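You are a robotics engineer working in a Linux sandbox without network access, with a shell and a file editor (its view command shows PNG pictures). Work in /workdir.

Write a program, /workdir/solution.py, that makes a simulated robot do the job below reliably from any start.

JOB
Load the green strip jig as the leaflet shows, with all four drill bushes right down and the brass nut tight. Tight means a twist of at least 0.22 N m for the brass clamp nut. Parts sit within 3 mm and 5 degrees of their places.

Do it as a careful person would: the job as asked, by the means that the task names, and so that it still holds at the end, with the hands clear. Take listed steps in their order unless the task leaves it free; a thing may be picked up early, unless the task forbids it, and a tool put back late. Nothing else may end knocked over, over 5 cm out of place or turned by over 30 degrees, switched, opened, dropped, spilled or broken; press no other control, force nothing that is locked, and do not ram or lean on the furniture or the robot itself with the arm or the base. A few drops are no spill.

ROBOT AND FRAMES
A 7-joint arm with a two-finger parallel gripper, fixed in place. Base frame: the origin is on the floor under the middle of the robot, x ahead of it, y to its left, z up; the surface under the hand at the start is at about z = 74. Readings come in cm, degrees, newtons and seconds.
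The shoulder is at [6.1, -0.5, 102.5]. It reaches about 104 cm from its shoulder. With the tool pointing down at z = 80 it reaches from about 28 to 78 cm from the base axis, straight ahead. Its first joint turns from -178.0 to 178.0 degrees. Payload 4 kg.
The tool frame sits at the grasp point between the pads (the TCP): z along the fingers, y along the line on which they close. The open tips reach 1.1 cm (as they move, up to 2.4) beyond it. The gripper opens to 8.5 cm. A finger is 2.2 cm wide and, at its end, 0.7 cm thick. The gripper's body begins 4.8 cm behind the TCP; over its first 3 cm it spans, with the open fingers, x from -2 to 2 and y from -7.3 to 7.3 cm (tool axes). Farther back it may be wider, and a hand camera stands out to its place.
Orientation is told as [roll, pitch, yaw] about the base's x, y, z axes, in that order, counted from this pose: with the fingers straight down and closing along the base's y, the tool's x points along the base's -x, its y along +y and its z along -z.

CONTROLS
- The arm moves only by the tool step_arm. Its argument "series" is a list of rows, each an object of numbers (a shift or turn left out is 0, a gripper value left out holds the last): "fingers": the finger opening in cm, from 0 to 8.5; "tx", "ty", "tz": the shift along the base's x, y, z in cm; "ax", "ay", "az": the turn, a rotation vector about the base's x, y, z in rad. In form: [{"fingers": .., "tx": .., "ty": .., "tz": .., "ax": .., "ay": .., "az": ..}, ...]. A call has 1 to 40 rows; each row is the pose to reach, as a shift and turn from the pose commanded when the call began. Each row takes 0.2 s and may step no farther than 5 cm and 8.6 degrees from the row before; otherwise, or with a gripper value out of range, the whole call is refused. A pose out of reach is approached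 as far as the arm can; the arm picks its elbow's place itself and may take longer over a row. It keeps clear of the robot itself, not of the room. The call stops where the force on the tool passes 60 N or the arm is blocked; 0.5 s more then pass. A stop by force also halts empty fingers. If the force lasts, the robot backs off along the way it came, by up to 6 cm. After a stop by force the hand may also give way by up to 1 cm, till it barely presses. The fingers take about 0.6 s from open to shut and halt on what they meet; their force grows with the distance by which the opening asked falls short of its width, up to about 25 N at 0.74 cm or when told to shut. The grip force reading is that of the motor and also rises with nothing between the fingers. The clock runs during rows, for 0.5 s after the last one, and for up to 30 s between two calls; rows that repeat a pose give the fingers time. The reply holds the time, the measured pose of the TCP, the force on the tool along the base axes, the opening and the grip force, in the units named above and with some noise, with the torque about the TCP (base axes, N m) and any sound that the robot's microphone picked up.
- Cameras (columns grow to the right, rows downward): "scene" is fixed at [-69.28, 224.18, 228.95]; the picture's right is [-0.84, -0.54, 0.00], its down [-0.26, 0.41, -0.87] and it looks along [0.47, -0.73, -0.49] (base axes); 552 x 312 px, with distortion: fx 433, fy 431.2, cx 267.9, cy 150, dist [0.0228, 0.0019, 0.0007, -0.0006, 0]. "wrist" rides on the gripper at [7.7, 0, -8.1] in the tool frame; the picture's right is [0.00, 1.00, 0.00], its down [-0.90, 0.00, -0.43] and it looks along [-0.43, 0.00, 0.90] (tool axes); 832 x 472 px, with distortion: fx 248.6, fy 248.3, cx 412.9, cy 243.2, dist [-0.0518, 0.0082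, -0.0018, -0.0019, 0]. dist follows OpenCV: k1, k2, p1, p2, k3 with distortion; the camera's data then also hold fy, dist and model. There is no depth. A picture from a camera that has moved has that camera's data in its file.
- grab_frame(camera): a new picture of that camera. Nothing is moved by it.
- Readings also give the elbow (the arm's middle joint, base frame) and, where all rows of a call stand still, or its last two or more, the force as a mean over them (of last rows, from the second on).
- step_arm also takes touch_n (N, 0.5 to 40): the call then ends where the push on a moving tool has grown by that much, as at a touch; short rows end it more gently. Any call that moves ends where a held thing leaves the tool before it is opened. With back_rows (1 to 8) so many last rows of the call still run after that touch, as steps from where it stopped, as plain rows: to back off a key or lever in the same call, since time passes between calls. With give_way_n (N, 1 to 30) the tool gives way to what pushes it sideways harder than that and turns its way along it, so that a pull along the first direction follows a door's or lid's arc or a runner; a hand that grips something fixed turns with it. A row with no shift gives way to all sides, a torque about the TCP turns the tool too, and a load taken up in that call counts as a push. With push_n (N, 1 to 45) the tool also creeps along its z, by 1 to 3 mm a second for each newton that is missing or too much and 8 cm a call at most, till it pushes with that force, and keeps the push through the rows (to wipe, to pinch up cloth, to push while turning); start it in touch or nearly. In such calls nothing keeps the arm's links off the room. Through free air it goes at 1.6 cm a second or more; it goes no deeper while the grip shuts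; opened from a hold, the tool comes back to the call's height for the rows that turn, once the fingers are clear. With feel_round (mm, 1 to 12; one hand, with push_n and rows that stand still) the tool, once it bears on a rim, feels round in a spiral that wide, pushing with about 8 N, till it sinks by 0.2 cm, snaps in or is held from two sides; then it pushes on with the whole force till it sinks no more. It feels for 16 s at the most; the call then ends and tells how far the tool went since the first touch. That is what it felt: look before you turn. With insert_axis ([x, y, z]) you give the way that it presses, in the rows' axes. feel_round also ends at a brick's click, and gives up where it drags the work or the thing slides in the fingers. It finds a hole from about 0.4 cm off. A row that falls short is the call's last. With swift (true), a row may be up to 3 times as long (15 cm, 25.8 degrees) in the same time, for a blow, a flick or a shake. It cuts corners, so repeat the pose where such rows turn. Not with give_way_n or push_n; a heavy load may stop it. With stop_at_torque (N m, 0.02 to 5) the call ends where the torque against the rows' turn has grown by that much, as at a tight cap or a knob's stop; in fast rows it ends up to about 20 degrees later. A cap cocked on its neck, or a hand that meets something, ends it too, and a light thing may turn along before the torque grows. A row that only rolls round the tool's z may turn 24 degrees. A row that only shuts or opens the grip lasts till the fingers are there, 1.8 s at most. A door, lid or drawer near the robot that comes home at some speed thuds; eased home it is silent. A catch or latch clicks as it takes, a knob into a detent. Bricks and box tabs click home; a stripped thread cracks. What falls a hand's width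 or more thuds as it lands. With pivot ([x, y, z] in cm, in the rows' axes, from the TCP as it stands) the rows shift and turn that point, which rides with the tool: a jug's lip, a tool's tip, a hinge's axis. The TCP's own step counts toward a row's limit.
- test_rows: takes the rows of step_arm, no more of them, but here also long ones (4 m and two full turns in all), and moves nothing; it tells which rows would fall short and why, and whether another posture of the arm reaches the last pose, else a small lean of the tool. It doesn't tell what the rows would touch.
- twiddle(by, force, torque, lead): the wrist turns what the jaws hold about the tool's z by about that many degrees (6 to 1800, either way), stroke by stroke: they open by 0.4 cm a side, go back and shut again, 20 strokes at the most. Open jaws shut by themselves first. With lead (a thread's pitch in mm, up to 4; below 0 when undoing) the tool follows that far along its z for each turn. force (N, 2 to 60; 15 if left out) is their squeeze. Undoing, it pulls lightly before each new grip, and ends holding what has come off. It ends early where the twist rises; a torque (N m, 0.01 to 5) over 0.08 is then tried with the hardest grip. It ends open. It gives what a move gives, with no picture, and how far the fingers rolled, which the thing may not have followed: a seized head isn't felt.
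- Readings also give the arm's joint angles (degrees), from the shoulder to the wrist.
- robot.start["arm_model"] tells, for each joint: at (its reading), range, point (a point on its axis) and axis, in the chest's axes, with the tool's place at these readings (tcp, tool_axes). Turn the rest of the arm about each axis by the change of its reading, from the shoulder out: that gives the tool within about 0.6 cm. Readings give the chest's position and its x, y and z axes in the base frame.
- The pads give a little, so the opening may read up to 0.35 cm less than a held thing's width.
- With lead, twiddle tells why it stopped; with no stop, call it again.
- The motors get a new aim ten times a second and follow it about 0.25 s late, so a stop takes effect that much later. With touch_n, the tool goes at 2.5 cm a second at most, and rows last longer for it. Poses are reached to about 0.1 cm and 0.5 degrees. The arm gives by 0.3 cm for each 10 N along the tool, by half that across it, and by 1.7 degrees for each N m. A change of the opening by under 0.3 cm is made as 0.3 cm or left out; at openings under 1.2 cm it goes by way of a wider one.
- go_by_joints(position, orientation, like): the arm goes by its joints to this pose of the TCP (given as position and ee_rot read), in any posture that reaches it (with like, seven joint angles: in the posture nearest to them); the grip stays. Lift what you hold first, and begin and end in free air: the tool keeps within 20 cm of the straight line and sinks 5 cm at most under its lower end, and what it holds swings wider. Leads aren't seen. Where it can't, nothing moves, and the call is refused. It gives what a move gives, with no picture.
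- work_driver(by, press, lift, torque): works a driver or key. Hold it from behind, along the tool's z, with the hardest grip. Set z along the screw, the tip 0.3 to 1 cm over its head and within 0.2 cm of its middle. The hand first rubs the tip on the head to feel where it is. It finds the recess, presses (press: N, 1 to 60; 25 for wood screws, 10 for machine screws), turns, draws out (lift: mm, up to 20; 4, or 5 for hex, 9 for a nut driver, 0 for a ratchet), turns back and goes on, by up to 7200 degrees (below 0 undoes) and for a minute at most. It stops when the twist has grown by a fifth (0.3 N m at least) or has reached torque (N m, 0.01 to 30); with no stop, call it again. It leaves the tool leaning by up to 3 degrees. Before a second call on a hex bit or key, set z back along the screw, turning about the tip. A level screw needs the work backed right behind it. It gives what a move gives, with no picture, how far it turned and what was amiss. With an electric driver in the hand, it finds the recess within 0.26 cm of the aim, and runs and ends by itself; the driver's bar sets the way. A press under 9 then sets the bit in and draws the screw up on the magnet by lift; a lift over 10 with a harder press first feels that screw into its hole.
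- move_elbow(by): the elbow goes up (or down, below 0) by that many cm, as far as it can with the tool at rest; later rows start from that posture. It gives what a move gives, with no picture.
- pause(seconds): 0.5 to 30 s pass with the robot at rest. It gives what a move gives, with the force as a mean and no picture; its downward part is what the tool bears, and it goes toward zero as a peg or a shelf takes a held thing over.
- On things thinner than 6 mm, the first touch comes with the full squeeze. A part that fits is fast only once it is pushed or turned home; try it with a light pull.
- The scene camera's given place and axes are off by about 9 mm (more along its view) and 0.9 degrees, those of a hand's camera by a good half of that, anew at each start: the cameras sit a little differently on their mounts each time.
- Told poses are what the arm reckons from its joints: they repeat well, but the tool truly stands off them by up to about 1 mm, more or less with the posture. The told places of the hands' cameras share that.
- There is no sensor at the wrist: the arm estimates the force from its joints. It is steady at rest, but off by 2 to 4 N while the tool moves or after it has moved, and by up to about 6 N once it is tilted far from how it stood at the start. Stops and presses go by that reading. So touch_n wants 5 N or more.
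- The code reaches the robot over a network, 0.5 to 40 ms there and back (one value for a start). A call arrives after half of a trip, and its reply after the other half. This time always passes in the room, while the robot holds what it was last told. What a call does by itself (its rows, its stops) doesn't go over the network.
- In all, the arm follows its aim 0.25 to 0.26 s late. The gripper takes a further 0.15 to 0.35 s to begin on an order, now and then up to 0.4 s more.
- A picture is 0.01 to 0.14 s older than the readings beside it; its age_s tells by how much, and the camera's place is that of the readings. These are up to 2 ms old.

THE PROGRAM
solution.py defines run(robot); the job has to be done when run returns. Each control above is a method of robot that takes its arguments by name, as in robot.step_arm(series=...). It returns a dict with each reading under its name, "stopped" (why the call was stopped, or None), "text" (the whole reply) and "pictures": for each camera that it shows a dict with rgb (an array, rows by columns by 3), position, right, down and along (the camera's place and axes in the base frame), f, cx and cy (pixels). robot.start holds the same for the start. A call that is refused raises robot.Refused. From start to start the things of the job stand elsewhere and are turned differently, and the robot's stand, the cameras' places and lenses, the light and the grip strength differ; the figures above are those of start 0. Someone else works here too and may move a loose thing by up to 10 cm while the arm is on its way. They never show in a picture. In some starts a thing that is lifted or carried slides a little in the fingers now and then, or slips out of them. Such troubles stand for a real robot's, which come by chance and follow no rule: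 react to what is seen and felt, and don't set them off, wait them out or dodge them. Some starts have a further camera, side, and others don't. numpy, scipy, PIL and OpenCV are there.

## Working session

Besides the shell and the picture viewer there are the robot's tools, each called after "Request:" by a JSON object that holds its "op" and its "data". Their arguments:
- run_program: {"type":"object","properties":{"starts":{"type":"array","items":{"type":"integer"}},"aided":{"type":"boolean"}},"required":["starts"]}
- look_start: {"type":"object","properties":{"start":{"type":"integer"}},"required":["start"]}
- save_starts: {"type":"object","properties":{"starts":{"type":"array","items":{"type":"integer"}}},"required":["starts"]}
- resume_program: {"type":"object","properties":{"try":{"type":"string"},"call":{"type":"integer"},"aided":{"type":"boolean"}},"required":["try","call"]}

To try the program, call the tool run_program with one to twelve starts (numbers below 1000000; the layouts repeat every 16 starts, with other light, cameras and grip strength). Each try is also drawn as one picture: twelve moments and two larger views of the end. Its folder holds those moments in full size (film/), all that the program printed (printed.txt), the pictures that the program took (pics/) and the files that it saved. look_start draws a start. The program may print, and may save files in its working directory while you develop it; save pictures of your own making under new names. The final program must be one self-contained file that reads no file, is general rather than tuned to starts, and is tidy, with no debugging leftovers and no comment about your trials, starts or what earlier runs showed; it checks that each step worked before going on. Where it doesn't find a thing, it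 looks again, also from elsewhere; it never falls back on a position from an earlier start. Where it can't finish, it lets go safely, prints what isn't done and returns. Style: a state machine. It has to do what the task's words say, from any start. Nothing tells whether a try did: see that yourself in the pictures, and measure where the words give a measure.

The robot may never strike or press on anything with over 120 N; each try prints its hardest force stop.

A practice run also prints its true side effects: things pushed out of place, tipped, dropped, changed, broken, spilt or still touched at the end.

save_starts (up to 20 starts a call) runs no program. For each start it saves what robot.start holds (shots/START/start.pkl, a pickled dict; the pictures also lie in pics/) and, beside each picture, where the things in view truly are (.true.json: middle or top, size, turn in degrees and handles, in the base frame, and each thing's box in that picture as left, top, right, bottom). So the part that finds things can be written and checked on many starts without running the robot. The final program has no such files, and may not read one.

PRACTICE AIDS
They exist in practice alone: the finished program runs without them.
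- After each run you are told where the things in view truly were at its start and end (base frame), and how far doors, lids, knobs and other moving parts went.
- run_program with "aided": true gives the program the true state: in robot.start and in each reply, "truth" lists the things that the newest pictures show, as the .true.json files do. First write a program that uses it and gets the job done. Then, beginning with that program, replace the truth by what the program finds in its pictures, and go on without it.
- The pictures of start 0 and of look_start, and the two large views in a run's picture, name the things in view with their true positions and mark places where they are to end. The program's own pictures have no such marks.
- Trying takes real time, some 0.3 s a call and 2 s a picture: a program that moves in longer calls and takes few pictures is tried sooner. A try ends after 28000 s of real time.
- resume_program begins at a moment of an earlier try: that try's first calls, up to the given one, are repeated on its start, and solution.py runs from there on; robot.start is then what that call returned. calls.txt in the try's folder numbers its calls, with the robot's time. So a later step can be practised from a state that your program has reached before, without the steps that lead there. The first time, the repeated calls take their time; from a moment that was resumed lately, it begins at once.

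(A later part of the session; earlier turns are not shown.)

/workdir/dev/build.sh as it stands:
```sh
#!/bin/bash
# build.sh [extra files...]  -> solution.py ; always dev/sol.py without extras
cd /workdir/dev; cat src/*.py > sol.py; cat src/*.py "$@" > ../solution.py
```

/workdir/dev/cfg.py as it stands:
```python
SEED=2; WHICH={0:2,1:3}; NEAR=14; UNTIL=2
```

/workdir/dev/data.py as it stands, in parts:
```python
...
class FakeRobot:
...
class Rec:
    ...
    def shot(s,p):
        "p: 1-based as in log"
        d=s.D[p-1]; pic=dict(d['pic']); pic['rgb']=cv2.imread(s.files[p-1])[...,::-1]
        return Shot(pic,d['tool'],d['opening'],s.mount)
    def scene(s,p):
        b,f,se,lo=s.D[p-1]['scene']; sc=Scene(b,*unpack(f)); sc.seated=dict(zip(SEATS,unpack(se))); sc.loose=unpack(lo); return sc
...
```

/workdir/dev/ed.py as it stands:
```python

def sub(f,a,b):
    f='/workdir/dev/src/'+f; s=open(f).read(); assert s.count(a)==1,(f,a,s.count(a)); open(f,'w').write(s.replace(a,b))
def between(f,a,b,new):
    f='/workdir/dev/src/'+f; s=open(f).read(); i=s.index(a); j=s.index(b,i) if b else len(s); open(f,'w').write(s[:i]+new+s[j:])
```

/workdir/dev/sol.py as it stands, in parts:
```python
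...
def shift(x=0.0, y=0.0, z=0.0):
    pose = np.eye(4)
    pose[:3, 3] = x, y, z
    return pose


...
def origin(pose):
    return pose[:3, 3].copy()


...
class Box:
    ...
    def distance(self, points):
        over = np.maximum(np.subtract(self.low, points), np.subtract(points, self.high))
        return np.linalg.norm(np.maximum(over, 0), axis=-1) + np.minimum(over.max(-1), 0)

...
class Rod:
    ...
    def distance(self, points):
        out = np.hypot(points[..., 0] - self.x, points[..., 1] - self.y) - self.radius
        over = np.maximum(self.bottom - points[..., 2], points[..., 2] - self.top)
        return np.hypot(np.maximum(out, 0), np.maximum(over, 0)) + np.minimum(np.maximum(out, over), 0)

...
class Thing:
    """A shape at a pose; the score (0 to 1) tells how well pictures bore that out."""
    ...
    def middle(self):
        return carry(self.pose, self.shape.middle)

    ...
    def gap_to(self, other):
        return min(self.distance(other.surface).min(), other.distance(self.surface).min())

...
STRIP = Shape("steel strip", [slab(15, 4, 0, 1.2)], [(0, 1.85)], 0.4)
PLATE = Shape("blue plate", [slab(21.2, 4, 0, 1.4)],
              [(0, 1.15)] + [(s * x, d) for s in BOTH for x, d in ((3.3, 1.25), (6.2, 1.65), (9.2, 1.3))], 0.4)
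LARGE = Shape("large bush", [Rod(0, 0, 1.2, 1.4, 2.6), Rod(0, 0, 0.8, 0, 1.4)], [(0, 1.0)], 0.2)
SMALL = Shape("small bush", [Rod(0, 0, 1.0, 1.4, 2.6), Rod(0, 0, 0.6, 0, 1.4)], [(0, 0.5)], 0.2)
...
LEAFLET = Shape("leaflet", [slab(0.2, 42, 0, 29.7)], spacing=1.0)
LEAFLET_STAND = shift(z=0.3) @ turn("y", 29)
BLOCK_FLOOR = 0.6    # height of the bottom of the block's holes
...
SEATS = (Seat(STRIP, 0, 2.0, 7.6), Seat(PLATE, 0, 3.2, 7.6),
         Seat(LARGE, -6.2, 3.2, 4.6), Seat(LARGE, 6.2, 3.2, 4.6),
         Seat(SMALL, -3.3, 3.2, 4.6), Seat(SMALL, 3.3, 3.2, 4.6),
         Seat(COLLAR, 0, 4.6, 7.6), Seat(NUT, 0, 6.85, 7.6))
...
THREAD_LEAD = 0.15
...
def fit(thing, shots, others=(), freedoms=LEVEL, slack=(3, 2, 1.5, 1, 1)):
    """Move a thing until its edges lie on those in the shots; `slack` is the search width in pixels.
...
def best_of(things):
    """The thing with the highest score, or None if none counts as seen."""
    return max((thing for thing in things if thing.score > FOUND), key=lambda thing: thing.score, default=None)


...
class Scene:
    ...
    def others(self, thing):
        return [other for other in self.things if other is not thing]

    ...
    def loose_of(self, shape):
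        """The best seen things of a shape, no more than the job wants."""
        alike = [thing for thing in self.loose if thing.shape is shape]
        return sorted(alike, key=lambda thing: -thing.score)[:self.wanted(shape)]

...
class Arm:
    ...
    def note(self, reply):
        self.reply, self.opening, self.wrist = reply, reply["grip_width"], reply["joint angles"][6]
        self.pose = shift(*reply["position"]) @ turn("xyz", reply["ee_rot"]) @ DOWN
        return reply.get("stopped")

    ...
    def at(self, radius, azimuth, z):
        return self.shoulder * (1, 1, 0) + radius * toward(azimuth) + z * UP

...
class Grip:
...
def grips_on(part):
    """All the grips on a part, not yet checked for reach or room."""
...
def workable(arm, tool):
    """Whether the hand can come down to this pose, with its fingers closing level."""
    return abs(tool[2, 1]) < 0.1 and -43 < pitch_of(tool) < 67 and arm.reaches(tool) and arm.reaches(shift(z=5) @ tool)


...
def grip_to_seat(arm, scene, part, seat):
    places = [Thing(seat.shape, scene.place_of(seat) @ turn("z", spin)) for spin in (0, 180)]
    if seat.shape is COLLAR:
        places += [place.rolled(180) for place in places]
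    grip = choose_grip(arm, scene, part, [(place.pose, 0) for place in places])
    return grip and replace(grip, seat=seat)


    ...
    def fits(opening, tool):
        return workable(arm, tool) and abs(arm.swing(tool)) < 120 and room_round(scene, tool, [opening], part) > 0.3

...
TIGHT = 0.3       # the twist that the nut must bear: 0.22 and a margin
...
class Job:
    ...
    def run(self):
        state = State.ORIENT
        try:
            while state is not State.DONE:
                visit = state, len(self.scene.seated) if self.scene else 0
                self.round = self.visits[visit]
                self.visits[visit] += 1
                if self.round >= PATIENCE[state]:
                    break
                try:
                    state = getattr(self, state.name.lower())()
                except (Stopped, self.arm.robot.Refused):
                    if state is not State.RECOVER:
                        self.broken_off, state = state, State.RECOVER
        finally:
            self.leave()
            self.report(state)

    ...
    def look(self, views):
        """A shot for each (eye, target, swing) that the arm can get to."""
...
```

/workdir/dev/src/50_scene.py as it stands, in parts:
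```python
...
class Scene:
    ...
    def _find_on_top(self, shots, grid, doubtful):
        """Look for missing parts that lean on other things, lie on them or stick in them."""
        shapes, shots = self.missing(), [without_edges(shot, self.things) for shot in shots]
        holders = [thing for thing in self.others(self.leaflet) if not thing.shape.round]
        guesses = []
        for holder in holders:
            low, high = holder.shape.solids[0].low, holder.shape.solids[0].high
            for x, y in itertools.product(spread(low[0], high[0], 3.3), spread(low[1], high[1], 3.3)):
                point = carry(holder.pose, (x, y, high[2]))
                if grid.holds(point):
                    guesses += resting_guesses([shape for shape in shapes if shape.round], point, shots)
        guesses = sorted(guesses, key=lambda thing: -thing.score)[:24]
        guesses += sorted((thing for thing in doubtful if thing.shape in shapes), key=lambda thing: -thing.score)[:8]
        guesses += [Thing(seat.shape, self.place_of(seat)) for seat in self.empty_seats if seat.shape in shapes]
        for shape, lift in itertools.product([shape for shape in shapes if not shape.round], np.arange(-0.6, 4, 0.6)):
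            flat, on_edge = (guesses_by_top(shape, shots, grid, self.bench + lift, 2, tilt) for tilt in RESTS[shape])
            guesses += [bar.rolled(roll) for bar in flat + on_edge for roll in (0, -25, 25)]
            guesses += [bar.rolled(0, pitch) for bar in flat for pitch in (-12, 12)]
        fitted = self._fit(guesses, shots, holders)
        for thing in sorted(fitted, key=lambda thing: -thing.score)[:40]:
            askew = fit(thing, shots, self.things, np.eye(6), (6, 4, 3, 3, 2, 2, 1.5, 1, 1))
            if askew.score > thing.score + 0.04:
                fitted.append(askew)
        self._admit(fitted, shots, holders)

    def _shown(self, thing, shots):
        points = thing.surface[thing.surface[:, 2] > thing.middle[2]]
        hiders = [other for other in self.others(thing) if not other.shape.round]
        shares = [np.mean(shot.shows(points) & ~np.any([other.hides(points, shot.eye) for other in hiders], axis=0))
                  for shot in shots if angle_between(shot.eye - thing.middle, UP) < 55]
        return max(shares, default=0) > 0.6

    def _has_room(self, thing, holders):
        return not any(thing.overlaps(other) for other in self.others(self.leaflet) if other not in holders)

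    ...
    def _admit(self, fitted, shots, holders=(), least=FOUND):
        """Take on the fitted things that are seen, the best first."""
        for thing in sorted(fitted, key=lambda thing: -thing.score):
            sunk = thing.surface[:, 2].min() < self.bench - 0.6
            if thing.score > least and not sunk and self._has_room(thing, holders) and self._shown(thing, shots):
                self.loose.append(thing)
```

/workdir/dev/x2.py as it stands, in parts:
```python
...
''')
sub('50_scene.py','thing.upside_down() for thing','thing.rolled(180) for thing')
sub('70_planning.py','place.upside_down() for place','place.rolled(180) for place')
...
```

```bash
cd /workdir/runs; for r in 026_start6 026_start15 026_start9; do echo == $r; grep -E "DRAGPLAN|GRIP|INJECT|STOPPED|SWEEP" $r/log.txt | cut -c1-150 | head -22; done; cd ../dev; echo 'SEED=3; WHICH={2:1,3:1,4:1,5:1,6:1,7:1}; NEAR=14; UNTIL=99' > cfg.py; ./build.sh debug.py inject.py cfg.py
```

```text
== 026_start6
c38 p16 GRIP <steel strip [67.11, 49.27, 74.63] y43.5 t0.0 s0.73> [78.27, 38.87, 76.74, 4.59, 16.0] 5.80 2.25 True 16.00
c47 p18 STOPPED Stopped('stopped in row 8: the held thing left the tool; the commanded pose is now the measured one')
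c58 p22 GRIP <steel strip [67.22, 49.02, 74.63] y43.5 t0.0 s0.64> [78.2, 38.68, 76.74, 4.87, 16.0] 5.80 2.25 True 16.00
c69 p24 INJECT <steel strip [67.79, 21.83, 83.58] y-100.2 t0.0 s0.00>
c79 p28 DRAGPLAN <steel strip [74.42, 25.07, 74.63] y111.7 t0.0 s0.65> [73.63, 20.15, 76.58, 1.51, 16.0] [-7.38, 18.59, 0.0]
c97 p33 DRAGPLAN <steel strip [67.64, 41.99, 74.63] y115.4 t0.0 s0.68> [75.51, 34.16, 76.46, -8.75, 8.0] [7.94, -16.71, 0.0]
c115 p38 DRAGPLAN <steel strip [75.12, 26.77, 74.63] y111.9 t0.0 s0.69> [74.89, 21.18, 76.58, 0.7, 16.0] [-7.46, 18.56, 0.0]
c160 p55 DRAGPLAN <steel strip [68.42, 43.65, 74.62] y115.3 t0.0 s0.68> [76.91, 34.88, 76.57, -9.58, 16.0] [-9.26, 8.4, 0.0]
c177 p60 STATE SWEEP 0 0
c186 p64 GRIP <steel strip [60.71, 50.92, 74.62] y117.0 t0.0 s0.69> [74.56, 42.43, 76.69, 74.58, 40.0] 5.80 5.25 True 40.00
c197 p66 INJECT <steel strip [66.71, 24.76, 82.84] y-82.4 t0.0 s0.00>
c207 p70 GRIP <steel strip [71.85, 32.08, 74.62] y139.8 t0.0 s0.68> [72.61, 27.15, 76.65, -67.33, 8.0] 5.80 2.25 True 8.00
c229 p73 GRIP <blue plate [54.47, 34.85, 74.72] y23.4 t0.0 s0.66> [59.71, 35.72, 76.52, -12.37, 0.0] 5.80 0.34 True 0.00
c240 p75 INJECT <blue plate [62.35, 23.46, 82.21] y-116.4 t0.0 s0.00>
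c250 p79 DRAGPLAN <blue plate [58.22, 28.94, 76.01] y48.9 t90.9 s0.58> [59.71, 29.01, 79.12, -70.11, 0.0] [-2.64, 2.3, 0.0]
c267 p84 GRIP <blue plate [56.65, 30.31, 74.72] y49.3 t0.0 s0.67> [59.03, 30.91, 76.52, 18.4, 0.0] 5.80 0.25 True 0.00
c278 p86 INJECT <blue plate [60.64, 25.03, 81.22] y-115.7 t0.0 s0.00>
c288 p90 GRIP <blue plate [57.57, 29.12, 74.72] y48.4 t0.0 s0.68> [57.81, 28.98, 76.52, 19.43, 0.0] 5.80 1.16 True 0.00
c299 p92 INJECT <blue plate [63.31, 20.92, 82.89] y-105.9 t0.0 s0.00>
c309 p96 GRIP <blue plate [55.75, 24.14, 74.72] y87.9 t0.0 s0.67> [55.3, 25.9, 76.52, 62.01, 0.0] 5.80 0.25 True 0.00
== 026_start15
c38 p16 GRIP <steel strip [56.1, 40.41, 74.57] y4.8 t0.0 s0.62> [64.34, 38.9, 76.47, -34.06, 0.0] 5.80 0.33 True 0.00
c49 p18 INJECT <steel strip [61.3, 14.19, 83.6] y103.6 t0.0 s0.00>
c59 p22 GRIP <steel strip [61.1, 19.06, 76.55] y88.8 t0.6 s0.58> [58.28, 19.08, 78.45, 69.72, 0.0] 5.80 0.36 True 0.04
c62 p23 STOPPED Stopped('something has moved')
c72 p27 GRIP <steel strip [61.06, 19.07, 76.59] y88.9 t0.7 s0.55> [58.25, 19.1, 78.49, 69.8, 0.0] 5.80 0.27 True 0.01
c83 p29 INJECT <steel strip [61.22, 15.99, 83.64] y-90.8 t0.1 s0.00>
c93 p33 GRIP <steel strip [60.8, 18.99, 76.55] y93.1 t0.7 s0.56> [57.98, 19.11, 78.45, 73.95, 0.0] 5.80 0.37 True -0.09
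c96 p34 STOPPED Stopped('something has moved')
c109 p38 GRIP <steel strip [60.82, 18.99, 76.57] y93.1 t1.0 s0.51> [57.99, 19.1, 78.47, 73.99, 0.0] 5.80 0.28 True -0.00
c131 p41 DRAGPLAN <blue plate [41.05, 18.94, 74.67] y137.9 t0.0 s0.53> [38.92, 35.97, 77.98, 54.03, 8.0] [-7.05, 6.36, 0.0]
c144 p44 GRIP <blue plate [33.92, 25.77, 74.67] y140.4 t0.0 s0.60> [37.97, 42.71, 76.47, -82.29, 0.0] 5.80 0.33 True 0.00
c155 p46 INJECT <blue plate [56.18, 15.0, 83.11] y99.8 t0.0 s0.00>
c165 p50 GRIP <blue plate [52.58, 16.98, 74.67] y92.1 t0.0 s0.50> [49.56, 20.03, 76.47, 72.11, 0.0] 4.70 2.47 True 0.00
c176 p52 INJECT <blue plate [55.12, 15.23, 81.73] y-88.6 t0.0 s0.00>
c186 p56 DRAGPLAN <blue plate [53.14, 16.54, 74.67] y91.5 t0.0 s0.51> [49.94, 19.33, 76.47, -17.85, 0.0] [-2.0, -0.05, 0.0]
c199 p59 GRIP <blue plate [50.79, 16.58, 74.67] y91.4 t0.0 s0.48> [47.74, 20.31, 76.47, 71.14, 0.0] 5.80 0.27 True 0.00
c210 p61 INJECT <blue plate [54.09, 14.82, 81.2] y-89.0 t0.0 s0.00>
c247 p77 GRIP <blue plate [51.14, 16.64, 74.7] y91.1 t0.0 s0.54> [48.09, 20.23, 76.5, 70.83, 0.0] 5.80 0.27 True 0.00
== 026_start9
c38 p16 GRIP <steel strip [46.3, 1.36, 74.57] y66.4 t0.0 s0.50> [40.32, 1.94, 76.47, 64.48, 0.0] 5.80 0.28 True 0.00
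c49 p18 INJECT <steel strip [50.4, 2.18, 80.72] y-107.3 t0.1 s0.00>
c55 p20 GRIP <steel strip [46.14, 1.59, 74.57] y69.1 t0.0 s0.49> [40.17, 2.28, 76.47, 66.85, 0.0] 5.80 0.28 True 0.00
c66 p22 INJECT <steel strip [56.68, 3.73, 83.21] y-96.5 t0.0 s0.00>
c76 p26 DRAGPLAN <steel strip [53.77, 3.22, 74.57] y92.7 t0.0 s0.63> [47.88, 3.87, 76.26, -1.16, 0.0] [-2.59, 2.36, 0.0]
c89 p29 GRIP <steel strip [51.35, 5.69, 74.57] y93.4 t0.0 s0.61> [45.7, 7.16, 76.47, 86.28, 0.0] 5.80 0.29 True 0.00
c111 p32 GRIP <blue plate [62.76, 41.7, 74.67] y104.6 t0.0 s0.51> [70.44, 36.31, 76.47, 68.26, 0.0] 5.80 0.28 True 0.00
c122 p34 INJECT <blue plate [63.27, 11.67, 83.64] y-87.3 t0.0 s0.00>
c132 p38 GRIP <blue plate [63.65, 15.3, 77.2] y111.7 t13.0 s0.55> [59.36, 17.79, 78.49, -86.11, 8.0] 5.80 4.85 True -4.40
c143 p40 INJECT <blue plate [62.85, 11.18, 83.48] y103.2 t7.7 s0.00>
c153 p44 STATE SWEEP 1 0
c181 p56 GRIP <blue plate [72.04, 14.41, 74.67] y112.3 t0.0 s0.47> [67.61, 12.22, 76.6, -79.93, -8.0] 5.20 3.42 True -8.00
c186 p57 STOPPED Stopped('something is in the way')
c197 p61 GRIP <blue plate [72.05, 14.35, 74.67] y112.2 t0.0 s0.53> [67.35, 13.52, 76.47, -81.35, 0.0] 4.70 3.42 True 0.00
c208 p63 INJECT <blue plate [69.33, 11.6, 80.81] y106.5 t0.1 s0.00>
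c221 p67 GRIP <blue plate [71.34, 13.52, 74.67] y109.6 t0.0 s0.53> [66.73, 11.7, 76.47, -82.11, 0.0] 5.80 0.32 True 0.00
```

Request:
{"op": "run_program", "data": {"starts": [0,3,6,8,10,13], "aided": true}}

```text
start 0: the program ran to its end; ended at 1274 s after 535 calls; force stops 0; side effects: none; picture: runs/027_start0/film.png
truly, at the start (base frame, cm): steel wear strip middle [54.3, 31.0, 74.6], turned 28.0 degrees; blue bush plate middle [74.4, 45.5, 74.7], turned 19.0 degrees; large drill bush middle [56.0, -1.7, 75.3], turned -137.0 degrees; large drill bush middle [71.0, -15.2, 75.9], turned -90.0 degrees; small drill bush middle [65.3, -20.2, 75.3], turned -15.0 degrees; small drill bush middle [62.7, -28.0, 75.3], turned 170.0 degrees; clamp collar middle [80.5, -20.4, 74.7], turned 169.0 degrees; brass clamp nut middle [48.2, -20.1, 74.9], turned 122.0 degrees
truly, at the end (base frame, cm): steel wear strip middle [66.0, 10.0, 76.6], turned 90.0 degrees; blue bush plate middle [66.0, 10.0, 77.9], turned -90.0 degrees; large drill bush middle [66.0, 3.8, 78.5], turned -46.0 degrees; large drill bush middle [66.0, 16.2, 78.5], turned -119.0 degrees; small drill bush middle [66.0, 6.7, 78.5], turned 75.0 degrees; small drill bush middle [66.0, 13.3, 78.5], turned -70.0 degrees; clamp collar middle [66.0, 10.0, 79.3], turned -171.0 degrees; brass clamp nut middle [66.0, 10.0, 80.9], turned -113.0 degrees; leaflet middle [90.6, 11.8, 87.3], turned -99.0 degrees; drill bush block middle [71.0, -17.0, 74.9], turned -90.0 degrees
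The jig is loaded and the nut is tight.
792s cpu179 302MB 535c 121p RECOVER0x1 SEARCH0x1 RECOVER2x1 SEARCH2x1 LOWER3x3 SEARCH3x3 RECOVER3x1 RECOVER4x1 SEARCH4x1 RECOVER5x1 SEARCH5x3 SWEEP5x1 LOWER5x3 RECOVER6x1 SEARCH6x1 RECOVER7x1 SEARCH7x1

start 3: the program ran to its end; ended at 1359 s after 567 calls; force stops 0; side effects: none; picture: runs/027_start3/film.png
truly, at the start (base frame, cm): steel wear strip middle [48.6, 39.8, 74.6], turned 116.0 degrees; blue bush plate middle [69.0, 51.5, 74.7], turned 112.0 degrees; large drill bush middle [73.8, 3.5, 75.9], turned -83.0 degrees; large drill bush middle [74.2, -0.1, 75.9], turned -83.0 degrees; small drill bush middle [67.8, -10.5, 75.3], turned 83.0 degrees; clamp collar middle [60.1, -0.1, 74.7], turned -171.0 degrees; brass clamp nut middle [51.7, -9.6, 74.9], turned -29.0 degrees
truly, at the end (base frame, cm): steel wear strip middle [66.0, 20.0, 76.6], turned 90.0 degrees; blue bush plate middle [66.0, 19.9, 77.9], turned 90.0 degrees; large drill bush middle [66.0, 13.7, 78.5], turned -78.0 degrees; large drill bush middle [66.0, 26.1, 78.5], turned 90.0 degrees; small drill bush middle [66.0, 23.2, 78.5], turned -52.0 degrees; small drill bush middle [66.0, 16.6, 78.5], turned 175.0 degrees; clamp collar middle [66.1, 20.0, 79.3], turned -140.0 degrees; brass clamp nut middle [66.0, 20.0, 80.9], turned 174.0 degrees; drill bush block middle [74.4, -1.9, 74.9], turned -83.0 degrees; leaflet middle [93.2, 33.4, 87.3], turned -78.0 degrees
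The jig is loaded and the nut is tight.
859s cpu233 318MB 567c 135p DRAG1x1 SEARCH1x1 RECOVER2x1 SEARCH2x1 RECOVER3x3 SEARCH3x5 SWEEP3x1 DRAG3x1 LOWER3x2 RECOVER4x1 SEARCH4x1 RECOVER5x1 SEARCH5x2 LOWER5x2 RECOVER6x1 SEARCH6x1 RECOVER7x1 SEARCH7x2 LOWER7x2

start 6: the program ran to its end; ended at 1312 s after 535 calls; force stops 0; side effects: none; picture: runs/027_start6/film.png
truly, at the start (base frame, cm): steel wear strip middle [67.2, 49.2, 74.6], turned 43.0 degrees; blue bush plate middle [54.6, 34.7, 74.7], turned -157.0 degrees; large drill bush middle [56.4, 1.8, 75.3], turned -162.0 degrees; large drill bush middle [62.1, -11.0, 75.3], turned -30.0 degrees; small drill bush middle [72.3, -14.5, 75.9], turned -90.0 degrees; small drill bush middle [78.0, -15.1, 75.3], turned 83.0 degrees; clamp collar middle [75.2, -1.4, 74.7], turned 132.0 degrees; brass clamp nut middle [56.0, -13.2, 74.9], turned 38.0 degrees
truly, at the end (base frame, cm): steel wear strip middle [66.0, 15.0, 76.6], turned 90.0 degrees; blue bush plate middle [66.0, 14.9, 77.9], turned -90.0 degrees; large drill bush middle [66.0, 21.2, 78.5], turned -43.0 degrees; large drill bush middle [66.0, 8.8, 78.5], turned 45.0 degrees; small drill bush middle [66.0, 11.6, 78.5], turned -115.0 degrees; small drill bush middle [66.0, 18.2, 78.5], turned -30.0 degrees; clamp collar middle [66.0, 14.9, 79.3], turned -167.0 degrees; brass clamp nut middle [66.0, 15.0, 80.9], turned -80.0 degrees; leaflet middle [91.0, 15.5, 87.3], turned -93.0 degrees; drill bush block middle [72.3, -12.5, 74.9], turned -90.0 degrees
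The jig is loaded and the nut is tight.
854s cpu212 312MB 535c 114p RECOVER2x1 SEARCH2x1 LOWER3x4 SEARCH3x4 RECOVER3x1 RECOVER4x1 SEARCH4x1 RECOVER5x3 SEARCH5x4 LOWER5x3 RECOVER6x1 SEARCH6x1 RECOVER7x1 SEARCH7x1

start 8: the program ran to its end; ended at 2310 s after 1014 calls; force stops 0; side effects: none; picture: runs/027_start8/film.png
truly, at the start (base frame, cm): steel wear strip middle [45.7, 41.8, 74.6], turned 160.0 degrees; blue bush plate middle [71.1, 31.5, 74.7], turned -109.0 degrees; large drill bush middle [68.7, 6.0, 75.3], turned 102.0 degrees; large drill bush middle [67.2, -8.2, 75.9], turned -93.0 degrees; small drill bush middle [63.3, -3.4, 74.9], turned 91.0 degrees; small drill bush middle [78.6, -11.3, 75.3], turned -99.0 degrees; clamp collar middle [57.8, -7.3, 74.7], turned 70.0 degrees; brass clamp nut middle [49.2, -10.0, 74.9], turned 116.0 degrees; drill bush block middle [67.1, -10.0, 74.9], turned -93.0 degrees
truly, at the end (base frame, cm): steel wear strip middle [61.0, 15.0, 76.6], turned 90.0 degrees; blue bush plate middle [61.0, 15.0, 77.9], turned -90.0 degrees; large drill bush middle [61.0, 8.8, 78.5], turned 177.0 degrees; large drill bush middle [61.0, 21.2, 78.5], turned -133.0 degrees; small drill bush middle [61.0, 18.3, 78.5], turned -75.0 degrees; small drill bush middle [61.0, 11.7, 78.5], turned 31.0 degrees; clamp collar middle [61.0, 15.0, 79.3], turned -132.0 degrees; brass clamp nut middle [61.0, 15.0, 80.9], turned -156.0 degrees; leaflet middle [92.2, 11.1, 87.3], turned -91.0 degrees; drill bush block middle [67.0, -10.0, 74.9], turned -93.0 degrees
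The jig is loaded and the nut is tight.
1398s cpu491 314MB 1014c 282p RECOVER2x1 SEARCH2x1 SWEEP2x1 DRAG3x1 SEARCH3x5 LOWER3x3 RECOVER3x2 RECOVER4x5 SEARCH4x10 LOWER4x6 SWEEP4x1 LOWER5x3 SEARCH5x3 RECOVER5x1 RECOVER6x1 SEARCH6x4 SWEEP6x2 DRAG6x1 LOWER6x3 RECOVER7x1 SEARCH7x1

start 10: the program ran to its end; ended at 1325 s after 542 calls; force stops 0; side effects: none; picture: runs/027_start10/film.png
truly, at the start (base frame, cm): steel wear strip middle [57.0, 32.0, 74.6], turned 63.0 degrees; blue bush plate middle [70.6, 7.3, 74.7], turned 72.0 degrees; large drill bush middle [76.5, -8.2, 75.3], turned 106.0 degrees; large drill bush middle [56.9, -15.9, 75.3], turned -111.0 degrees; small drill bush middle [65.5, -17.5, 75.9], turned -86.0 degrees; small drill bush middle [60.8, -31.7, 75.3], turned -168.0 degrees; clamp collar middle [50.0, 10.0, 74.7], turned -163.0 degrees; brass clamp nut middle [57.9, -8.1, 74.9], turned -92.0 degrees; drill bush block middle [65.4, -15.5, 74.9], turned -86.0 degrees
truly, at the end (base frame, cm): steel wear strip middle [61.0, 10.0, 76.6], turned 90.0 degrees; blue bush plate middle [61.0, 10.0, 77.9], turned 90.0 degrees; large drill bush middle [61.0, 3.7, 78.5], turned 120.0 degrees; large drill bush middle [61.0, 16.2, 78.5], turned -129.0 degrees; small drill bush middle [61.0, 13.3, 78.5], turned 75.0 degrees; small drill bush middle [61.0, 6.7, 78.5], turned -48.0 degrees; clamp collar middle [61.1, 10.0, 79.3], turned 147.0 degrees; brass clamp nut middle [61.0, 10.0, 80.9], turned 48.0 degrees; leaflet middle [91.9, 10.4, 87.3], turned -96.0 degrees; drill bush block middle [65.3, -15.8, 74.9], turned -86.0 degrees
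The jig is loaded and the nut is tight.
857s cpu207 303MB 542c 112p RECOVER2x1 SEARCH2x1 LOWER3x4 SEARCH3x4 RECOVER3x1 RECOVER4x1 SEARCH4x1 RECOVER5x1 SEARCH5x4 LOWER5x4 RECOVER6x1 SEARCH6x1 RECOVER7x1 SEARCH7x2 LOWER7x2

start 13: the program ran to its end; ended at 1371 s after 602 calls; force stops 0; side effects: none; picture: runs/027_start13/film.png
truly, at the start (base frame, cm): steel wear strip middle [39.1, 37.7, 74.6], turned 101.0 degrees; blue bush plate middle [62.4, 64.9, 74.7], turned -153.0 degrees; large drill bush middle [71.9, 20.0, 75.3], turned -16.0 degrees; large drill bush middle [65.2, 9.3, 75.3], turned -51.0 degrees; small drill bush middle [56.7, 7.6, 75.9], turned -93.0 degrees; small drill bush middle [74.8, -1.6, 75.3], turned -177.0 degrees; clamp collar middle [39.0, 23.9, 74.7], turned -99.0 degrees; brass clamp nut middle [58.8, -6.6, 74.9], turned -21.0 degrees
truly, at the end (base frame, cm): steel wear strip middle [61.0, 35.0, 76.6], turned 90.0 degrees; blue bush plate middle [61.0, 35.0, 77.9], turned -90.0 degrees; large drill bush middle [61.0, 28.8, 78.5], turned -1.0 degrees; large drill bush middle [61.0, 41.2, 78.5], turned -21.0 degrees; small drill bush middle [61.0, 38.3, 78.5], turned 98.0 degrees; small drill bush middle [61.1, 31.7, 78.5], turned -57.0 degrees; clamp collar middle [61.1, 35.0, 79.3], turned -34.0 degrees; brass clamp nut middle [61.0, 35.0, 80.9], turned 142.0 degrees; leaflet middle [86.1, 22.7, 87.3], turned -89.0 degrees; drill bush block middle [56.8, 9.6, 74.9], turned -93.0 degrees
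The jig is loaded and the nut is tight.
812s cpu158 326MB 602c 138p RECOVER2x1 SEARCH2x1 LOWER3x3 SEARCH3x3 RECOVER3x1 RECOVER4x1 SEARCH4x1 LOWER5x5 SEARCH5x5 RECOVER5x1 RECOVER6x1 SEARCH6x1 RECOVER7x1 SEARCH7x2 LOWER7x2
```

```bash
cd /workdir/dev; grep -E "GRIP <blue" ../runs/01[345]_start15/log.txt | cut -c1-170; sed -n '/^c122/,/^c133/p' ../runs/026_start15/log.txt | cut -c1-330;  python3 - <<'E'
from data import *
R=Rec('026_start15'); arm=Arm(FakeRobot()); sc=R.scene(42); part=sc.loose_of(PLATE)[0]
print([(t.shape.name,t.middle.round(1),round(t.score,2),round(part.gap_to(t),1)) for t in sc.others(part)])
gs=[g for g in grips_on(part) if workable(arm,g.tool)]; print(len(gs))
print(grip_to_seat(arm,sc,part,SEATS[1]) is not None)
E
```

```text
c57 p19 GRIP <blue plate [41.08, 18.87, 74.75] y138.0 t0.0 s0.55> [39.81, 28.28, 76.55, -70.29, 0.0] 5.80 0.33 True
[('leaflet', array([87.4,  2.8, 87.3]), np.float64(0.7), np.float64(28.2)), ('jig', array([61. , 10. , 77.8]), np.float64(0.43), np.float64(6.4)), ('steel strip', array([61. , 10. , 76.6]), 0.0, np.float64(8.8)), ('bush block', array([ 71.5, -10. ,  74.9]), np.float64(0.53), np.float64(24.2)), ('brass nut', array([ 47.8, -27.8,  74.9]), np.float64(0.63), np.float64(36.5)), ('small bush', array([ 53.1, -10.8,  75.3]), np.float64(0.5), np.float64(20.8)), ('small bush', array([ 64.6, -24.4,  75.3]), np.float64(0.47), np.float64(37.7)), ('large bush', array([71.2, -8.1, 75.9]), np.float64(0.53), np.float64(28.8)), ('collar', array([51.6, -1.6, 74.7]), np.float64(0.69), np.float64(11.2)), ('large bush', array([72.1,  3.2, 75.3]), np.float64(0.5), np.float64(22.9)), ('steel strip', array([43.4, 16.6, 74.9]), np.float64(0.46), np.float64(-0.6))]
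84
False
```

```bash
cd /workdir/dev; grep -E "UPDATE|ONTOP" ../runs/026_start15/log.txt | head -9 | sed -E 's/<(large|small|collar|brass|bush|jig)[^>]*> ?//g' | cut -c1-330
```

```text
c38 p16 UPDATE 73.97 [<steel strip [56.1, 40.41, 74.57] y4.8 t0.0 s0.62> <blue plate [41.05, 18.94, 74.67] y137.9 t0.0 s0.53> ] []
c59 p22 ONTOP []
c59 p22 UPDATE 73.97 [<blue plate [41.05, 18.94, 74.67] y137.9 t0.0 s0.53> <steel strip [61.1, 19.06, 76.55] y88.8 t0.6 s0.58> <steel strip [43.69, 16.92, 74.86] y137.7 t18.4 s0.42>] []
c72 p27 ONTOP []
c72 p27 UPDATE 73.97 [<blue plate [41.05, 18.94, 74.67] y137.9 t0.0 s0.53> <steel strip [61.06, 19.07, 76.59] y88.9 t0.7 s0.55> <steel strip [43.53, 16.68, 74.86] y138.2 t10.4 s0.43>] []
c93 p33 ONTOP []
c93 p33 UPDATE 73.97 [<blue plate [41.05, 18.94, 74.67] y137.9 t0.0 s0.53> <steel strip [60.8, 18.99, 76.55] y93.1 t0.7 s0.56> <steel strip [43.67, 16.92, 74.93] y138.1 t16.3 s0.44>] []
c109 p38 ONTOP []
c109 p38 UPDATE 73.97 [<blue plate [41.05, 18.94, 74.67] y137.9 t0.0 s0.53> <steel strip [60.82, 18.99, 76.57] y93.1 t1.0 s0.51> <steel strip [43.41, 16.59, 74.88] y137.3 t1.2 s0.46>] []
```

```bash
cd /workdir/dev; python3 - <<'E'
from ed import *
sub('50_scene.py','''                fitted.append(askew)
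        self._admit(fitted, shots, holders)
''','''                fitted.append(askew)
        self._admit([thing for thing in fitted if thing.shape.round], shots, holders)
        self._admit([thing for thing in fitted if not thing.shape.round], shots, [self.jig])
''')
E
(python3 t23.py 0 2 > a.log 2>&1 &  python3 t23.py 1 2 > b.log 2>&1; wait); sort a.log b.log; sed -n '/^c59/,/^c64/p' ../runs/026_start15/log.txt | cut -c1-150; python3 - <<'E'
from data import *
R=Rec('026_start15'); sc=R.scene(23); s=R.shot(23)
print([(t.shape.name,t.middle.round(1),round(fit(t,[s],sc.others(t)).score,2),round(t.distance(sc.loose_of(STRIP)[0].middle),1),sc._shown(t,[s])) for t in sc.loose])
E
```

```text
022_start0 25 steel [61.6, 19.9, 76.6] 63.0 0 -> err0.14 t1 roll1 s0.61  23s
022_start0 31 steel [61.9, 18.6, 76.6] 54.0 0 -> err0.08 t1 roll1 s0.64  23s
022_start3 55 blue  [63.8, 34.8, 76.3] 59.0 10 -> err0.17 t9 roll-4 s0.69  29s
022_start3 61 blue  [62.2, 36.4, 76.0] 48.0 90 -> err0.12 t90 roll90 s0.56  28s
024_start0 25 steel [60.7, 18.0, 76.4] 48.0 16 -> err0.14 t15 roll-11 s0.54  29s
024_start3 19 steel [57.9, 28.8, 76.0] 85.0 90 -> err0.05 t90 roll90 s0.64  28s
024_start3 55 blue  [66.3, 34.4, 76.4] 120.0 10 -> err0.05 t9 roll4 s0.61  31s
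024_start3 61 blue  [67.3, 35.3, 76.2] 130.0 10 -> err0.11 t9 roll6 s0.55  30s
024_start5 25 steel [62.3, 11.6, 75.6] 111.0 13 -> err0.14 t12 roll-11 s0.66  25s
025_start11 30 steel [57.8, 29.7, 76.0] -81.0 90 -> err0.16 t90 roll90 s0.64  23s
025_start4 44 blue  [69.3, 11.1, 76.7] -160.0 11 -> err0.11 t11 roll3 s0.64  24s
025_start5 61 blue  [64.4, 13.2, 76.0] 91.0 90 -> err0.11 t90 roll90 s0.54  20s
025_start6 35 steel [72.3, 27.9, 75.6] 109.0 148 -> err0.08 t31 roll31 s0.69  22s
025_start9 35 blue  [64.1, 15.3, 77.3] -76.0 13 -> err0.24 t13 roll3 s0.54  39s
026_start10 25 steel [58.8, 26.5, 75.9] 60.0 10 -> err0.13 t10 roll-5 s0.61  30s
026_start15 19 steel [61.1, 19.1, 76.6] -91.0 0 -> err0.05 t1 roll-1 s0.58  21s
026_start15 30 steel [60.8, 19.0, 76.6] -87.0 0 -> err0.04 t1 roll-1 s0.55  24s
026_start9 35 blue  [63.5, 15.4, 77.2] -68.0 13 -> err0.18 t13 roll4 s0.55  41s
c59 p22 ONTOP []
c59 p22 UPDATE 73.97 <jig [61.0, 9.97, 77.77] y89.9 t0.0 s0.43> [<bush block [71.47, -9.97, 74.92] y-82.7 t0.0 s0.53> <blue plate [41.05, 18.94, 74.67
c59 p22 STATE CHOOSE 0 1
c59 p22 GRIP <steel strip [61.1, 19.06, 76.55] y88.8 t0.6 s0.58> [58.28, 19.08, 78.45, 69.72, 0.0] 5.80 0.36 True 0.04
c59 p22 STATE AIM 0 1
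c62 p23 AIM False <steel strip [61.12, 19.11, 76.55] y88.9 t0.6 s0.58> 0.54 [0.02, 0.05, 0.0]
c62 p23 STOPPED Stopped('something has moved')
c62 p23 STATE RECOVER 0 1
c63 p23 STATE SEARCH 0 1
c72 p27 ONTOP []
c72 p27 UPDATE 73.97 <jig [61.0, 9.97, 77.77] y89.9 t0.0 s0.43> [<bush block [71.47, -9.97, 74.92] y-82.7 t0.0 s0.53> <blue plate [41.05, 18.94, 74.67
c72 p27 STATE CHOOSE 0 2
c72 p27 GRIP <steel strip [61.06, 19.07, 76.59] y88.9 t0.7 s0.55> [58.25, 19.1, 78.49, 69.8, 0.0] 5.80 0.27 True 0.01
c72 p27 STATE AIM 0 2
c75 p28 AIM True <steel strip [61.08, 19.12, 76.59] y88.9 t0.7 s0.55> 0.54 [0.02, 0.05, 0.0]
c75 p28 STATE TAKE 0 1
c80 p29 FIT <steel strip [61.12, 19.15, 76.59] y-91.2 t0.0 s0.42> [0.04, 0.03, 0.0]
c81 p29 HELD0 4.00 20.50
c83 p29 MODE path
c83 p29 INJECT <steel strip [61.22, 15.99, 83.64] y-90.8 t0.1 s0.00>
c83 p29 STATE RECOVER 0 2
c84 p29 STATE SEARCH 0 2
c93 p33 ONTOP []
c93 p33 UPDATE 73.97 <jig [61.0, 9.97, 77.77] y89.9 t0.0 s0.43> [<bush block [71.47, -9.97, 74.92] y-82.7 t0.0 s0.53> <blue plate [41.05, 18.94, 74.67
c93 p33 STATE CHOOSE 0 3
c93 p33 GRIP <steel strip [60.8, 18.99, 76.55] y93.1 t0.7 s0.56> [57.98, 19.11, 78.45, 73.95, 0.0] 5.80 0.37 True -0.09
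c93 p33 STATE AIM 0 3
c96 p34 AIM False <steel strip [60.87, 19.04, 76.55] y92.7 t0.7 s0.56> 0.55 [0.06, 0.05, 0.0]
c96 p34 STOPPED Stopped('something has moved')
c96 p34 STATE RECOVER 0 3
c100 p34 UNWIND
c100 p34 STATE SEARCH 0 3
c109 p38 ONTOP []
c109 p38 UPDATE 73.97 <jig [61.0, 9.97, 77.77] y89.9 t0.0 s0.43> [<bush block [71.47, -9.97, 74.92] y-82.7 t0.0 s0.53> <blue plate [41.05, 18.94, 74.6
c109 p38 STATE CHOOSE 0 4
c109 p38 GRIP <steel strip [60.82, 18.99, 76.57] y93.1 t1.0 s0.51> [57.99, 19.1, 78.47, 73.99, 0.0] 5.80 0.28 True -0.00
c109 p38 STATE AIM 0 4
c112 p39 AIM True <steel strip [60.87, 19.06, 76.57] y92.8 t1.0 s0.51> 0.57 [0.05, 0.07, 0.0]
c112 p39 STATE TAKE 0 2
c117 p40 FIT <steel strip [60.9, 19.07, 76.57] y-87.3 t0.0 s0.43> [0.03, 0.01, 0.0]
c118 p40 HELD0 4.00 20.40
c118 p40 STATE BRING 0 2
c120 p41 HELD1 0.54 [0.0, -0.0, -0.13][0.0, 0.8, -0.0]
c120 p41 STATE LOWER 0 0
c124 p41 LOWER RELEASE [0.02, -0.01, 0.13][0.2, -0.0, 0.2] [0.20 1.40 -2.80]
c124 p41 STATE RELEASE 0 0
c126 p41 STATE PRESS 0 0
c131 p41 TOP 0.03 2.00
c131 p41 STATE CHOOSE 1 0
c131 p41 DRAGPLAN <blue plate [41.05, 18.94, 74.67] y137.9 t0.0 s0.53> [38.92, 35.97, 77.98, 54.03, 8.0] [-7.05, 6.36, 0.0]
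c131 p41 STATE DRAG 1 0
c134 p42 AIM True <blue plate [41.05, 18.94, 74.67] y137.9 t0.0 s0.53> 0.28 [0.0, 0.0, 0.0]
c139 p42 STATE SEARCH 1 0
c144 p44 UPDATE 73.97 <jig [61.0, 9.97, 77.77] y89.9 t0.0 s0.43> [<bush block [71.47, -9.97, 74.92] y-82.7 t0.0 s0.53> <brass nut [47.84, -27.81, 74.8
c144 p44 STATE CHOOSE 1 1
c144 p44 GRIP <blue plate [33.92, 25.77, 74.67] y140.4 t0.0 s0.60> [37.97, 42.71, 76.47, -82.29, 0.0] 5.80 0.33 True 0.00
c144 p44 STATE AIM 1 0
c147 p45 AIM True <blue plate [33.87, 25.73, 74.67] y140.2 t0.0 s0.60> 0.53 [-0.05, -0.04, 0.0]
c147 p45 STATE TAKE 1 0
c152 p46 FIT <blue plate [33.86, 25.73, 74.67] y140.3 t0.0 s0.49> [-0.02, -0.0, 0.0]
c153 p46 HELD0 4.00 20.60
c155 p46 MODE path
c155 p46 INJECT <blue plate [56.18, 15.0, 83.11] y99.8 t0.0 s0.00>
c155 p46 STATE RECOVER 1 0
c156 p46 STATE SEARCH 1 1
c165 p50 UPDATE 73.97 <jig [61.0, 9.97, 77.77] y89.9 t0.0 s0.43> [<bush block [71.47, -9.97, 74.92] y-82.7 t0.0 s0.53> <brass nut [47.84, -27.81, 74.8
c165 p50 STATE CHOOSE 1 2
c165 p50 GRIP <blue plate [52.58, 16.98, 74.67] y92.1 t0.0 s0.50> [49.56, 20.03, 76.47, 72.11, 0.0] 4.70 2.47 True 0.00
c165 p50 STATE AIM 1 1
c168 p51 AIM True <blue plate [52.54, 17.01, 74.67] y92.1 t0.0 s0.50> 0.50 [-0.04, 0.02, 0.0]
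c168 p51 STATE TAKE 1 1
c173 p52 FIT <blue plate [52.57, 16.98, 74.67] y-88.0 t0.0 s0.46> [0.03, -0.02, 0.0]
c174 p52 HELD0 4.00 21.30
c176 p52 MODE path
c176 p52 INJECT <blue plate [55.12, 15.23, 81.73] y-88.6 t0.0 s0.00>
c176 p52 STATE RECOVER 1 1
c177 p52 STATE SEARCH 1 2
c186 p56 UPDATE 73.97 <jig [61.0, 9.97, 77.77] y89.9 t0.0 s0.43> [<bush block [71.47, -9.97, 74.92] y-82.7 t0.0 s0.53> <brass nut [47.84, -27.81, 74.8
c186 p56 STATE CHOOSE 1 3
c186 p56 DRAGPLAN <blue plate [53.14, 16.54, 74.67] y91.5 t0.0 s0.51> [49.94, 19.33, 76.47, -17.85, 0.0] [-2.0, -0.05, 0.0]
c186 p56 STATE DRAG 1 1
c189 p57 AIM True <blue plate [53.06, 16.55, 74.67] y91.5 t0.0 s0.51> 0.51 [-0.08, 0.01, 0.0]
c194 p57 STATE SEARCH 1 3
c199 p59 UPDATE 73.97 <jig [61.0, 9.97, 77.77] y89.9 t0.0 s0.43> [<bush block [71.47, -9.97, 74.92] y-82.7 t0.0 s0.53> <brass nut [47.84, -27.81, 74.8
c199 p59 STATE CHOOSE 1 4
c199 p59 GRIP <blue plate [50.79, 16.58, 74.67] y91.4 t0.0 s0.48> [47.74, 20.31, 76.47, 71.14, 0.0] 5.80 0.27 True 0.00
c199 p59 STATE AIM 1 2
c202 p60 AIM True <blue plate [50.83, 16.59, 74.67] y91.4 t0.0 s0.48> 0.51 [0.03, 0.01, 0.0]
c202 p60 STATE TAKE 1 2
c207 p61 FIT <blue plate [50.85, 16.57, 74.67] y-88.4 t0.0 s0.47> [0.03, -0.02, 0.0]
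c208 p61 HELD0 4.00 20.50
c210 p61 MODE path
c210 p61 INJECT <blue plate [54.09, 14.82, 81.2] y-89.0 t0.0 s0.00>
c210 p61 STATE RECOVER 1 2
c211 p61 STATE SEARCH 1 4
c220 p65 UPDATE 73.97 <jig [61.0, 9.97, 77.77] y89.9 t0.0 s0.43> [<bush block [71.47, -9.97, 74.92] y-82.7 t0.0 s0.53> <brass nut [47.84, -27.81, 74.8
c220 p65 STATE SURVEY 1 0
c247 p77 UPDATE 74.00 <jig [60.99, 9.97, 77.8] y89.8 t0.0 s0.43> [<blue plate [51.14, 16.64, 74.7] y91.1 t0.0 s0.54> <bush block [71.45, -9.97, 74.95]
c247 p77 STATE CHOOSE 1 5
c247 p77 GRIP <blue plate [51.14, 16.64, 74.7] y91.1 t0.0 s0.54> [48.09, 20.23, 76.5, 70.83, 0.0] 5.80 0.27 True 0.00
c247 p77 STATE AIM 1 3
c250 p78 AIM True <blue plate [51.14, 16.62, 74.7] y91.0 t0.0 s0.54> 0.50 [-0.01, -0.02, 0.0]
c250 p78 STATE TAKE 1 3
c255 p79 FIT <blue plate [51.14, 16.6, 74.7] y-89.1 t0.0 s0.47> [0.0, -0.02, 0.0]
c256 p79 HELD0 4.00 20.90
c256 p79 STATE BRING 1 3
c258 p80 HELD1 0.53 [0.02, 0.0, 0.01][0.0, -0.7, -0.0]
c258 p80 STATE LOWER 1 0
c261 p80 LOWER RELEASE [0.03, -0.0, 0.0][-0.2, 0.1, 0.3] [-0.40 1.70 -0.30]
c261 p80 STATE RELEASE 1 0
c263 p80 STATE PRESS 1 0
c268 p80 TOP 0.02 3.20
[('bush block', array([ 71.5, -10. ,  74.9]), np.float64(0.0), np.float64(23.0), False), ('blue plate', array([41. , 18.9, 74.7]), np.float64(0.45), np.float64(12.3), np.False_), ('brass nut', array([ 47.8, -27.8,  74.9]), np.float64(0.0), np.float64(47.0), False), ('small bush', array([ 53.1, -10.8,  75.3]), np.float64(0.0), np.float64(29.9), False), ('small bush', array([ 64.6, -24.4,  75.3]), np.float64(0.0), np.float64(42.6), False), ('large bush', array([71.2, -8.1, 75.9]), np.float64(0.0), np.float64(27.8), False), ('collar', array([51.6, -1.6, 74.7]), np.float64(0.0), np.float64(21.4), False), ('large bush', array([72.2,  3.2, 75.3]), np.float64(0.0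), np.float64(18.1), False), ('steel strip', array([61.1, 19.1, 76.6]), np.float64(0.53), np.float64(-0.6), np.True_), ('steel strip', array([43.7, 16.9, 74.9]), np.float64(0.07), np.float64(12.0), np.True_)]
```

```bash
cd /workdir/dev; python3 - <<'E'
from ed import *
sub('50_scene.py','''        self._admit([thing for thing in fitted if thing.shape.round], shots, holders)
        self._admit([thing for thing in fitted if not thing.shape.round], shots, [self.jig])
''','''        # Round parts can stick in the holes of any holder, bars only hang on the jig's posts.
        fitted = [thing for thing in fitted if thing.shape.round or self._has_room(thing, [self.jig])]
        self._admit(fitted, shots, holders)
''')
E
./build.sh; awk 'length>120{print FILENAME":"FNR": "length}' src/*.py; python3 - <<'E'
import ast,re,collections
s=open('/workdir/solution.py').read(); t=ast.parse(s); words=collections.Counter(re.findall(r'\w+',s))
for n in ast.walk(t):
    names=[]
    if isinstance(n,(ast.FunctionDef,ast.ClassDef)): names=[n.name]+([a.arg for a in n.args.args] if isinstance(n,ast.FunctionDef) else [])
    if isinstance(n,ast.Name) and isinstance(n.ctx,ast.Store): names=[n.id]
    if isinstance(n,ast.alias): names=[n.asname or n.name]
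    if isinstance(n,ast.Attribute) and isinstance(n.ctx,ast.Store): names=[n.attr]
    for x in names:
        if words[x]<2: print('once',x)
for f in ast.walk(t):
    if isinstance(f,ast.FunctionDef):
        loads={n.id for n in ast.walk(f) if isinstance(n,ast.Name) and isinstance(n.ctx,ast.Load)}
        st={n.id for n in ast.walk(f) if isinstance(n,ast.Name) and isinstance(n.ctx,ast.Store)}|{a.arg for a in f.args.args}
        u=st-loads-{'_','self'}
        if u: print(f.name,'unused',u)
E
grep -nE "^.{121,}$" src/*.py
```

```text
src/40_finding.py:252: 129
src/50_scene.py:52: 123
src/60_arm.py:34: 123
src/70_planning.py:226: 121
src/80_job.py:95: 122
src/80_job.py:97: 121
src/80_job.py:114: 123
src/80_job.py:254: 123
once orient
once survey
once choose
once drag
once aim
once bring
once release
once screw
once inspect
once recover
edges unused {'eye'}
src/40_finding.py:252:    return best_of(fit(Thing(LEAFLET, shift(z=bench) @ pose @ shift(y=aside) @ LEAFLET_STAND), shots, slack=(9, 6, 4, 3, 2, 1.5))
src/50_scene.py:52:            guesses = [Thing(shape, block.pose @ shift(x, 0, BLOCK_FLOOR)) for shape in filter(self.wanted, (LARGE, SMALL))
src/60_arm.py:34:    return np.concatenate([origin(goal) - origin(start), Rotation.from_matrix(goal[:3, :3] @ start[:3, :3].T).as_rotvec()])
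src/70_planning.py:226:        return all(any(fits(grip.width + 1.8, shift(*share * pull) @ grip.tool) for grip in grips) for share in (1, 0.7))
src/80_job.py:95:        arcs = [(71, offset, 4.5) for offset in range(45, -46, -18)] + [(52, offset, -1) for offset in range(-39, 40, 26)]
src/80_job.py:97:                            arm.at(radius + ahead, azimuth + offset, scene.bench), 0) for radius, offset, ahead in arcs])
src/80_job.py:114:        """Pick the part for the next seat, and how to get it there: at once, by way of a spare place, or dragged first."""
src/80_job.py:254:        snug = arm.note(arm.robot.twiddle(by=float(min(360 * turns, 1500)), force=15, torque=TIGHT, lead=10 * THREAD_LEAD))
```

```bash
cd /workdir/dev; python3 - <<'E'
from ed import *
sub('40_finding.py','''    return best_of(fit(Thing(LEAFLET, shift(z=bench) @ pose @ shift(y=aside) @ LEAFLET_STAND), shots, slack=(9, 6, 4, 3, 2, 1.5))
                   for _, pose in guesses for aside in (-2, 0, 2))
''','''    poses = [shift(z=bench) @ pose @ shift(y=aside) @ LEAFLET_STAND for _, pose in guesses for aside in (-2, 0, 2)]
    return best_of(fit(Thing(LEAFLET, pose), shots, slack=(9, 6, 4, 3, 2, 1.5)) for pose in poses)
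''')
sub('50_scene.py','''            guesses = [Thing(shape, block.pose @ shift(x, 0, BLOCK_FLOOR)) for shape in filter(self.wanted, (LARGE, SMALL))
''','''            guesses = [Thing(shape, block.pose @ shift(x, 0, BLOCK_FLOOR))
                       for shape in filter(self.wanted, (LARGE, SMALL))
''')
sub('60_arm.py','''    return np.concatenate([origin(goal) - origin(start), Rotation.from_matrix(goal[:3, :3] @ start[:3, :3].T).as_rotvec()])
''','''    rotation = Rotation.from_matrix(goal[:3, :3] @ start[:3, :3].T)
    return np.concatenate([origin(goal) - origin(start), rotation.as_rotvec()])
''')
sub('70_planning.py','''        return all(any(fits(grip.width + 1.8, shift(*share * pull) @ grip.tool) for grip in grips) for share in (1, 0.7))
''','''        return all(any(fits(grip.width + 1.8, shift(*share * pull) @ grip.tool) for grip in grips)
                   for share in (1, 0.7))
''')
sub('80_job.py','''        arcs = [(71, offset, 4.5) for offset in range(45, -46, -18)] + [(52, offset, -1) for offset in range(-39, 40, 26)]
        shots = self.look([(arm.at(radius, azimuth + offset, scene.bench + 26),
                            arm.at(radius + ahead, azimuth + offset, scene.bench), 0) for radius, offset, ahead in arcs])
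''','''        outer = [(71, 75.5, azimuth + offset) for offset in range(45, -46, -18)]
        inner = [(52, 51, azimuth + offset) for offset in range(-39, 40, 26)]
        shots = self.look([(arm.at(eye, angle, scene.bench + 26), arm.at(target, angle, scene.bench), 0)
                           for eye, target, angle in outer + inner])
''')
sub('80_job.py','''"""Pick the part for the next seat, and how to get it there: at once, by way of a spare place, or dragged first."""''',
 '''"""Pick the part for the next seat, and its way there: direct, by a spare place, or dragged first."""''')
sub('80_job.py','''        snug = arm.note(arm.robot.twiddle(by=float(min(360 * turns, 1500)), force=15, torque=TIGHT, lead=10 * THREAD_LEAD))
''','''        snug = arm.note(arm.robot.twiddle(by=float(min(360 * turns, 1500)), force=15, torque=TIGHT,
                                          lead=10 * THREAD_LEAD))
''')
sub('80_job.py','''                except (Stopped, self.arm.robot.Refused):
''','''                except (Stopped, self.arm.robot.Refused, np.linalg.LinAlgError):
''')
E
./build.sh; awk 'length>120{print FILENAME":"FNR": "length}' src/*.py; cmp sol.py ../solution.py && grep -nE "truth|open\(|pickle|log\(|print" ../solution.py; cp -r src src_final1
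```

```text
366:        logs = np.log(cv2.GaussianBlur(self.rgb.astype(np.float32), (0, 0), 0.6) + 20)
1640:            print("The jig is loaded and the nut is tight.")
1645:        print(f"Gave up at {state.name}. Not done: {'; '.join(undone)}.")
```

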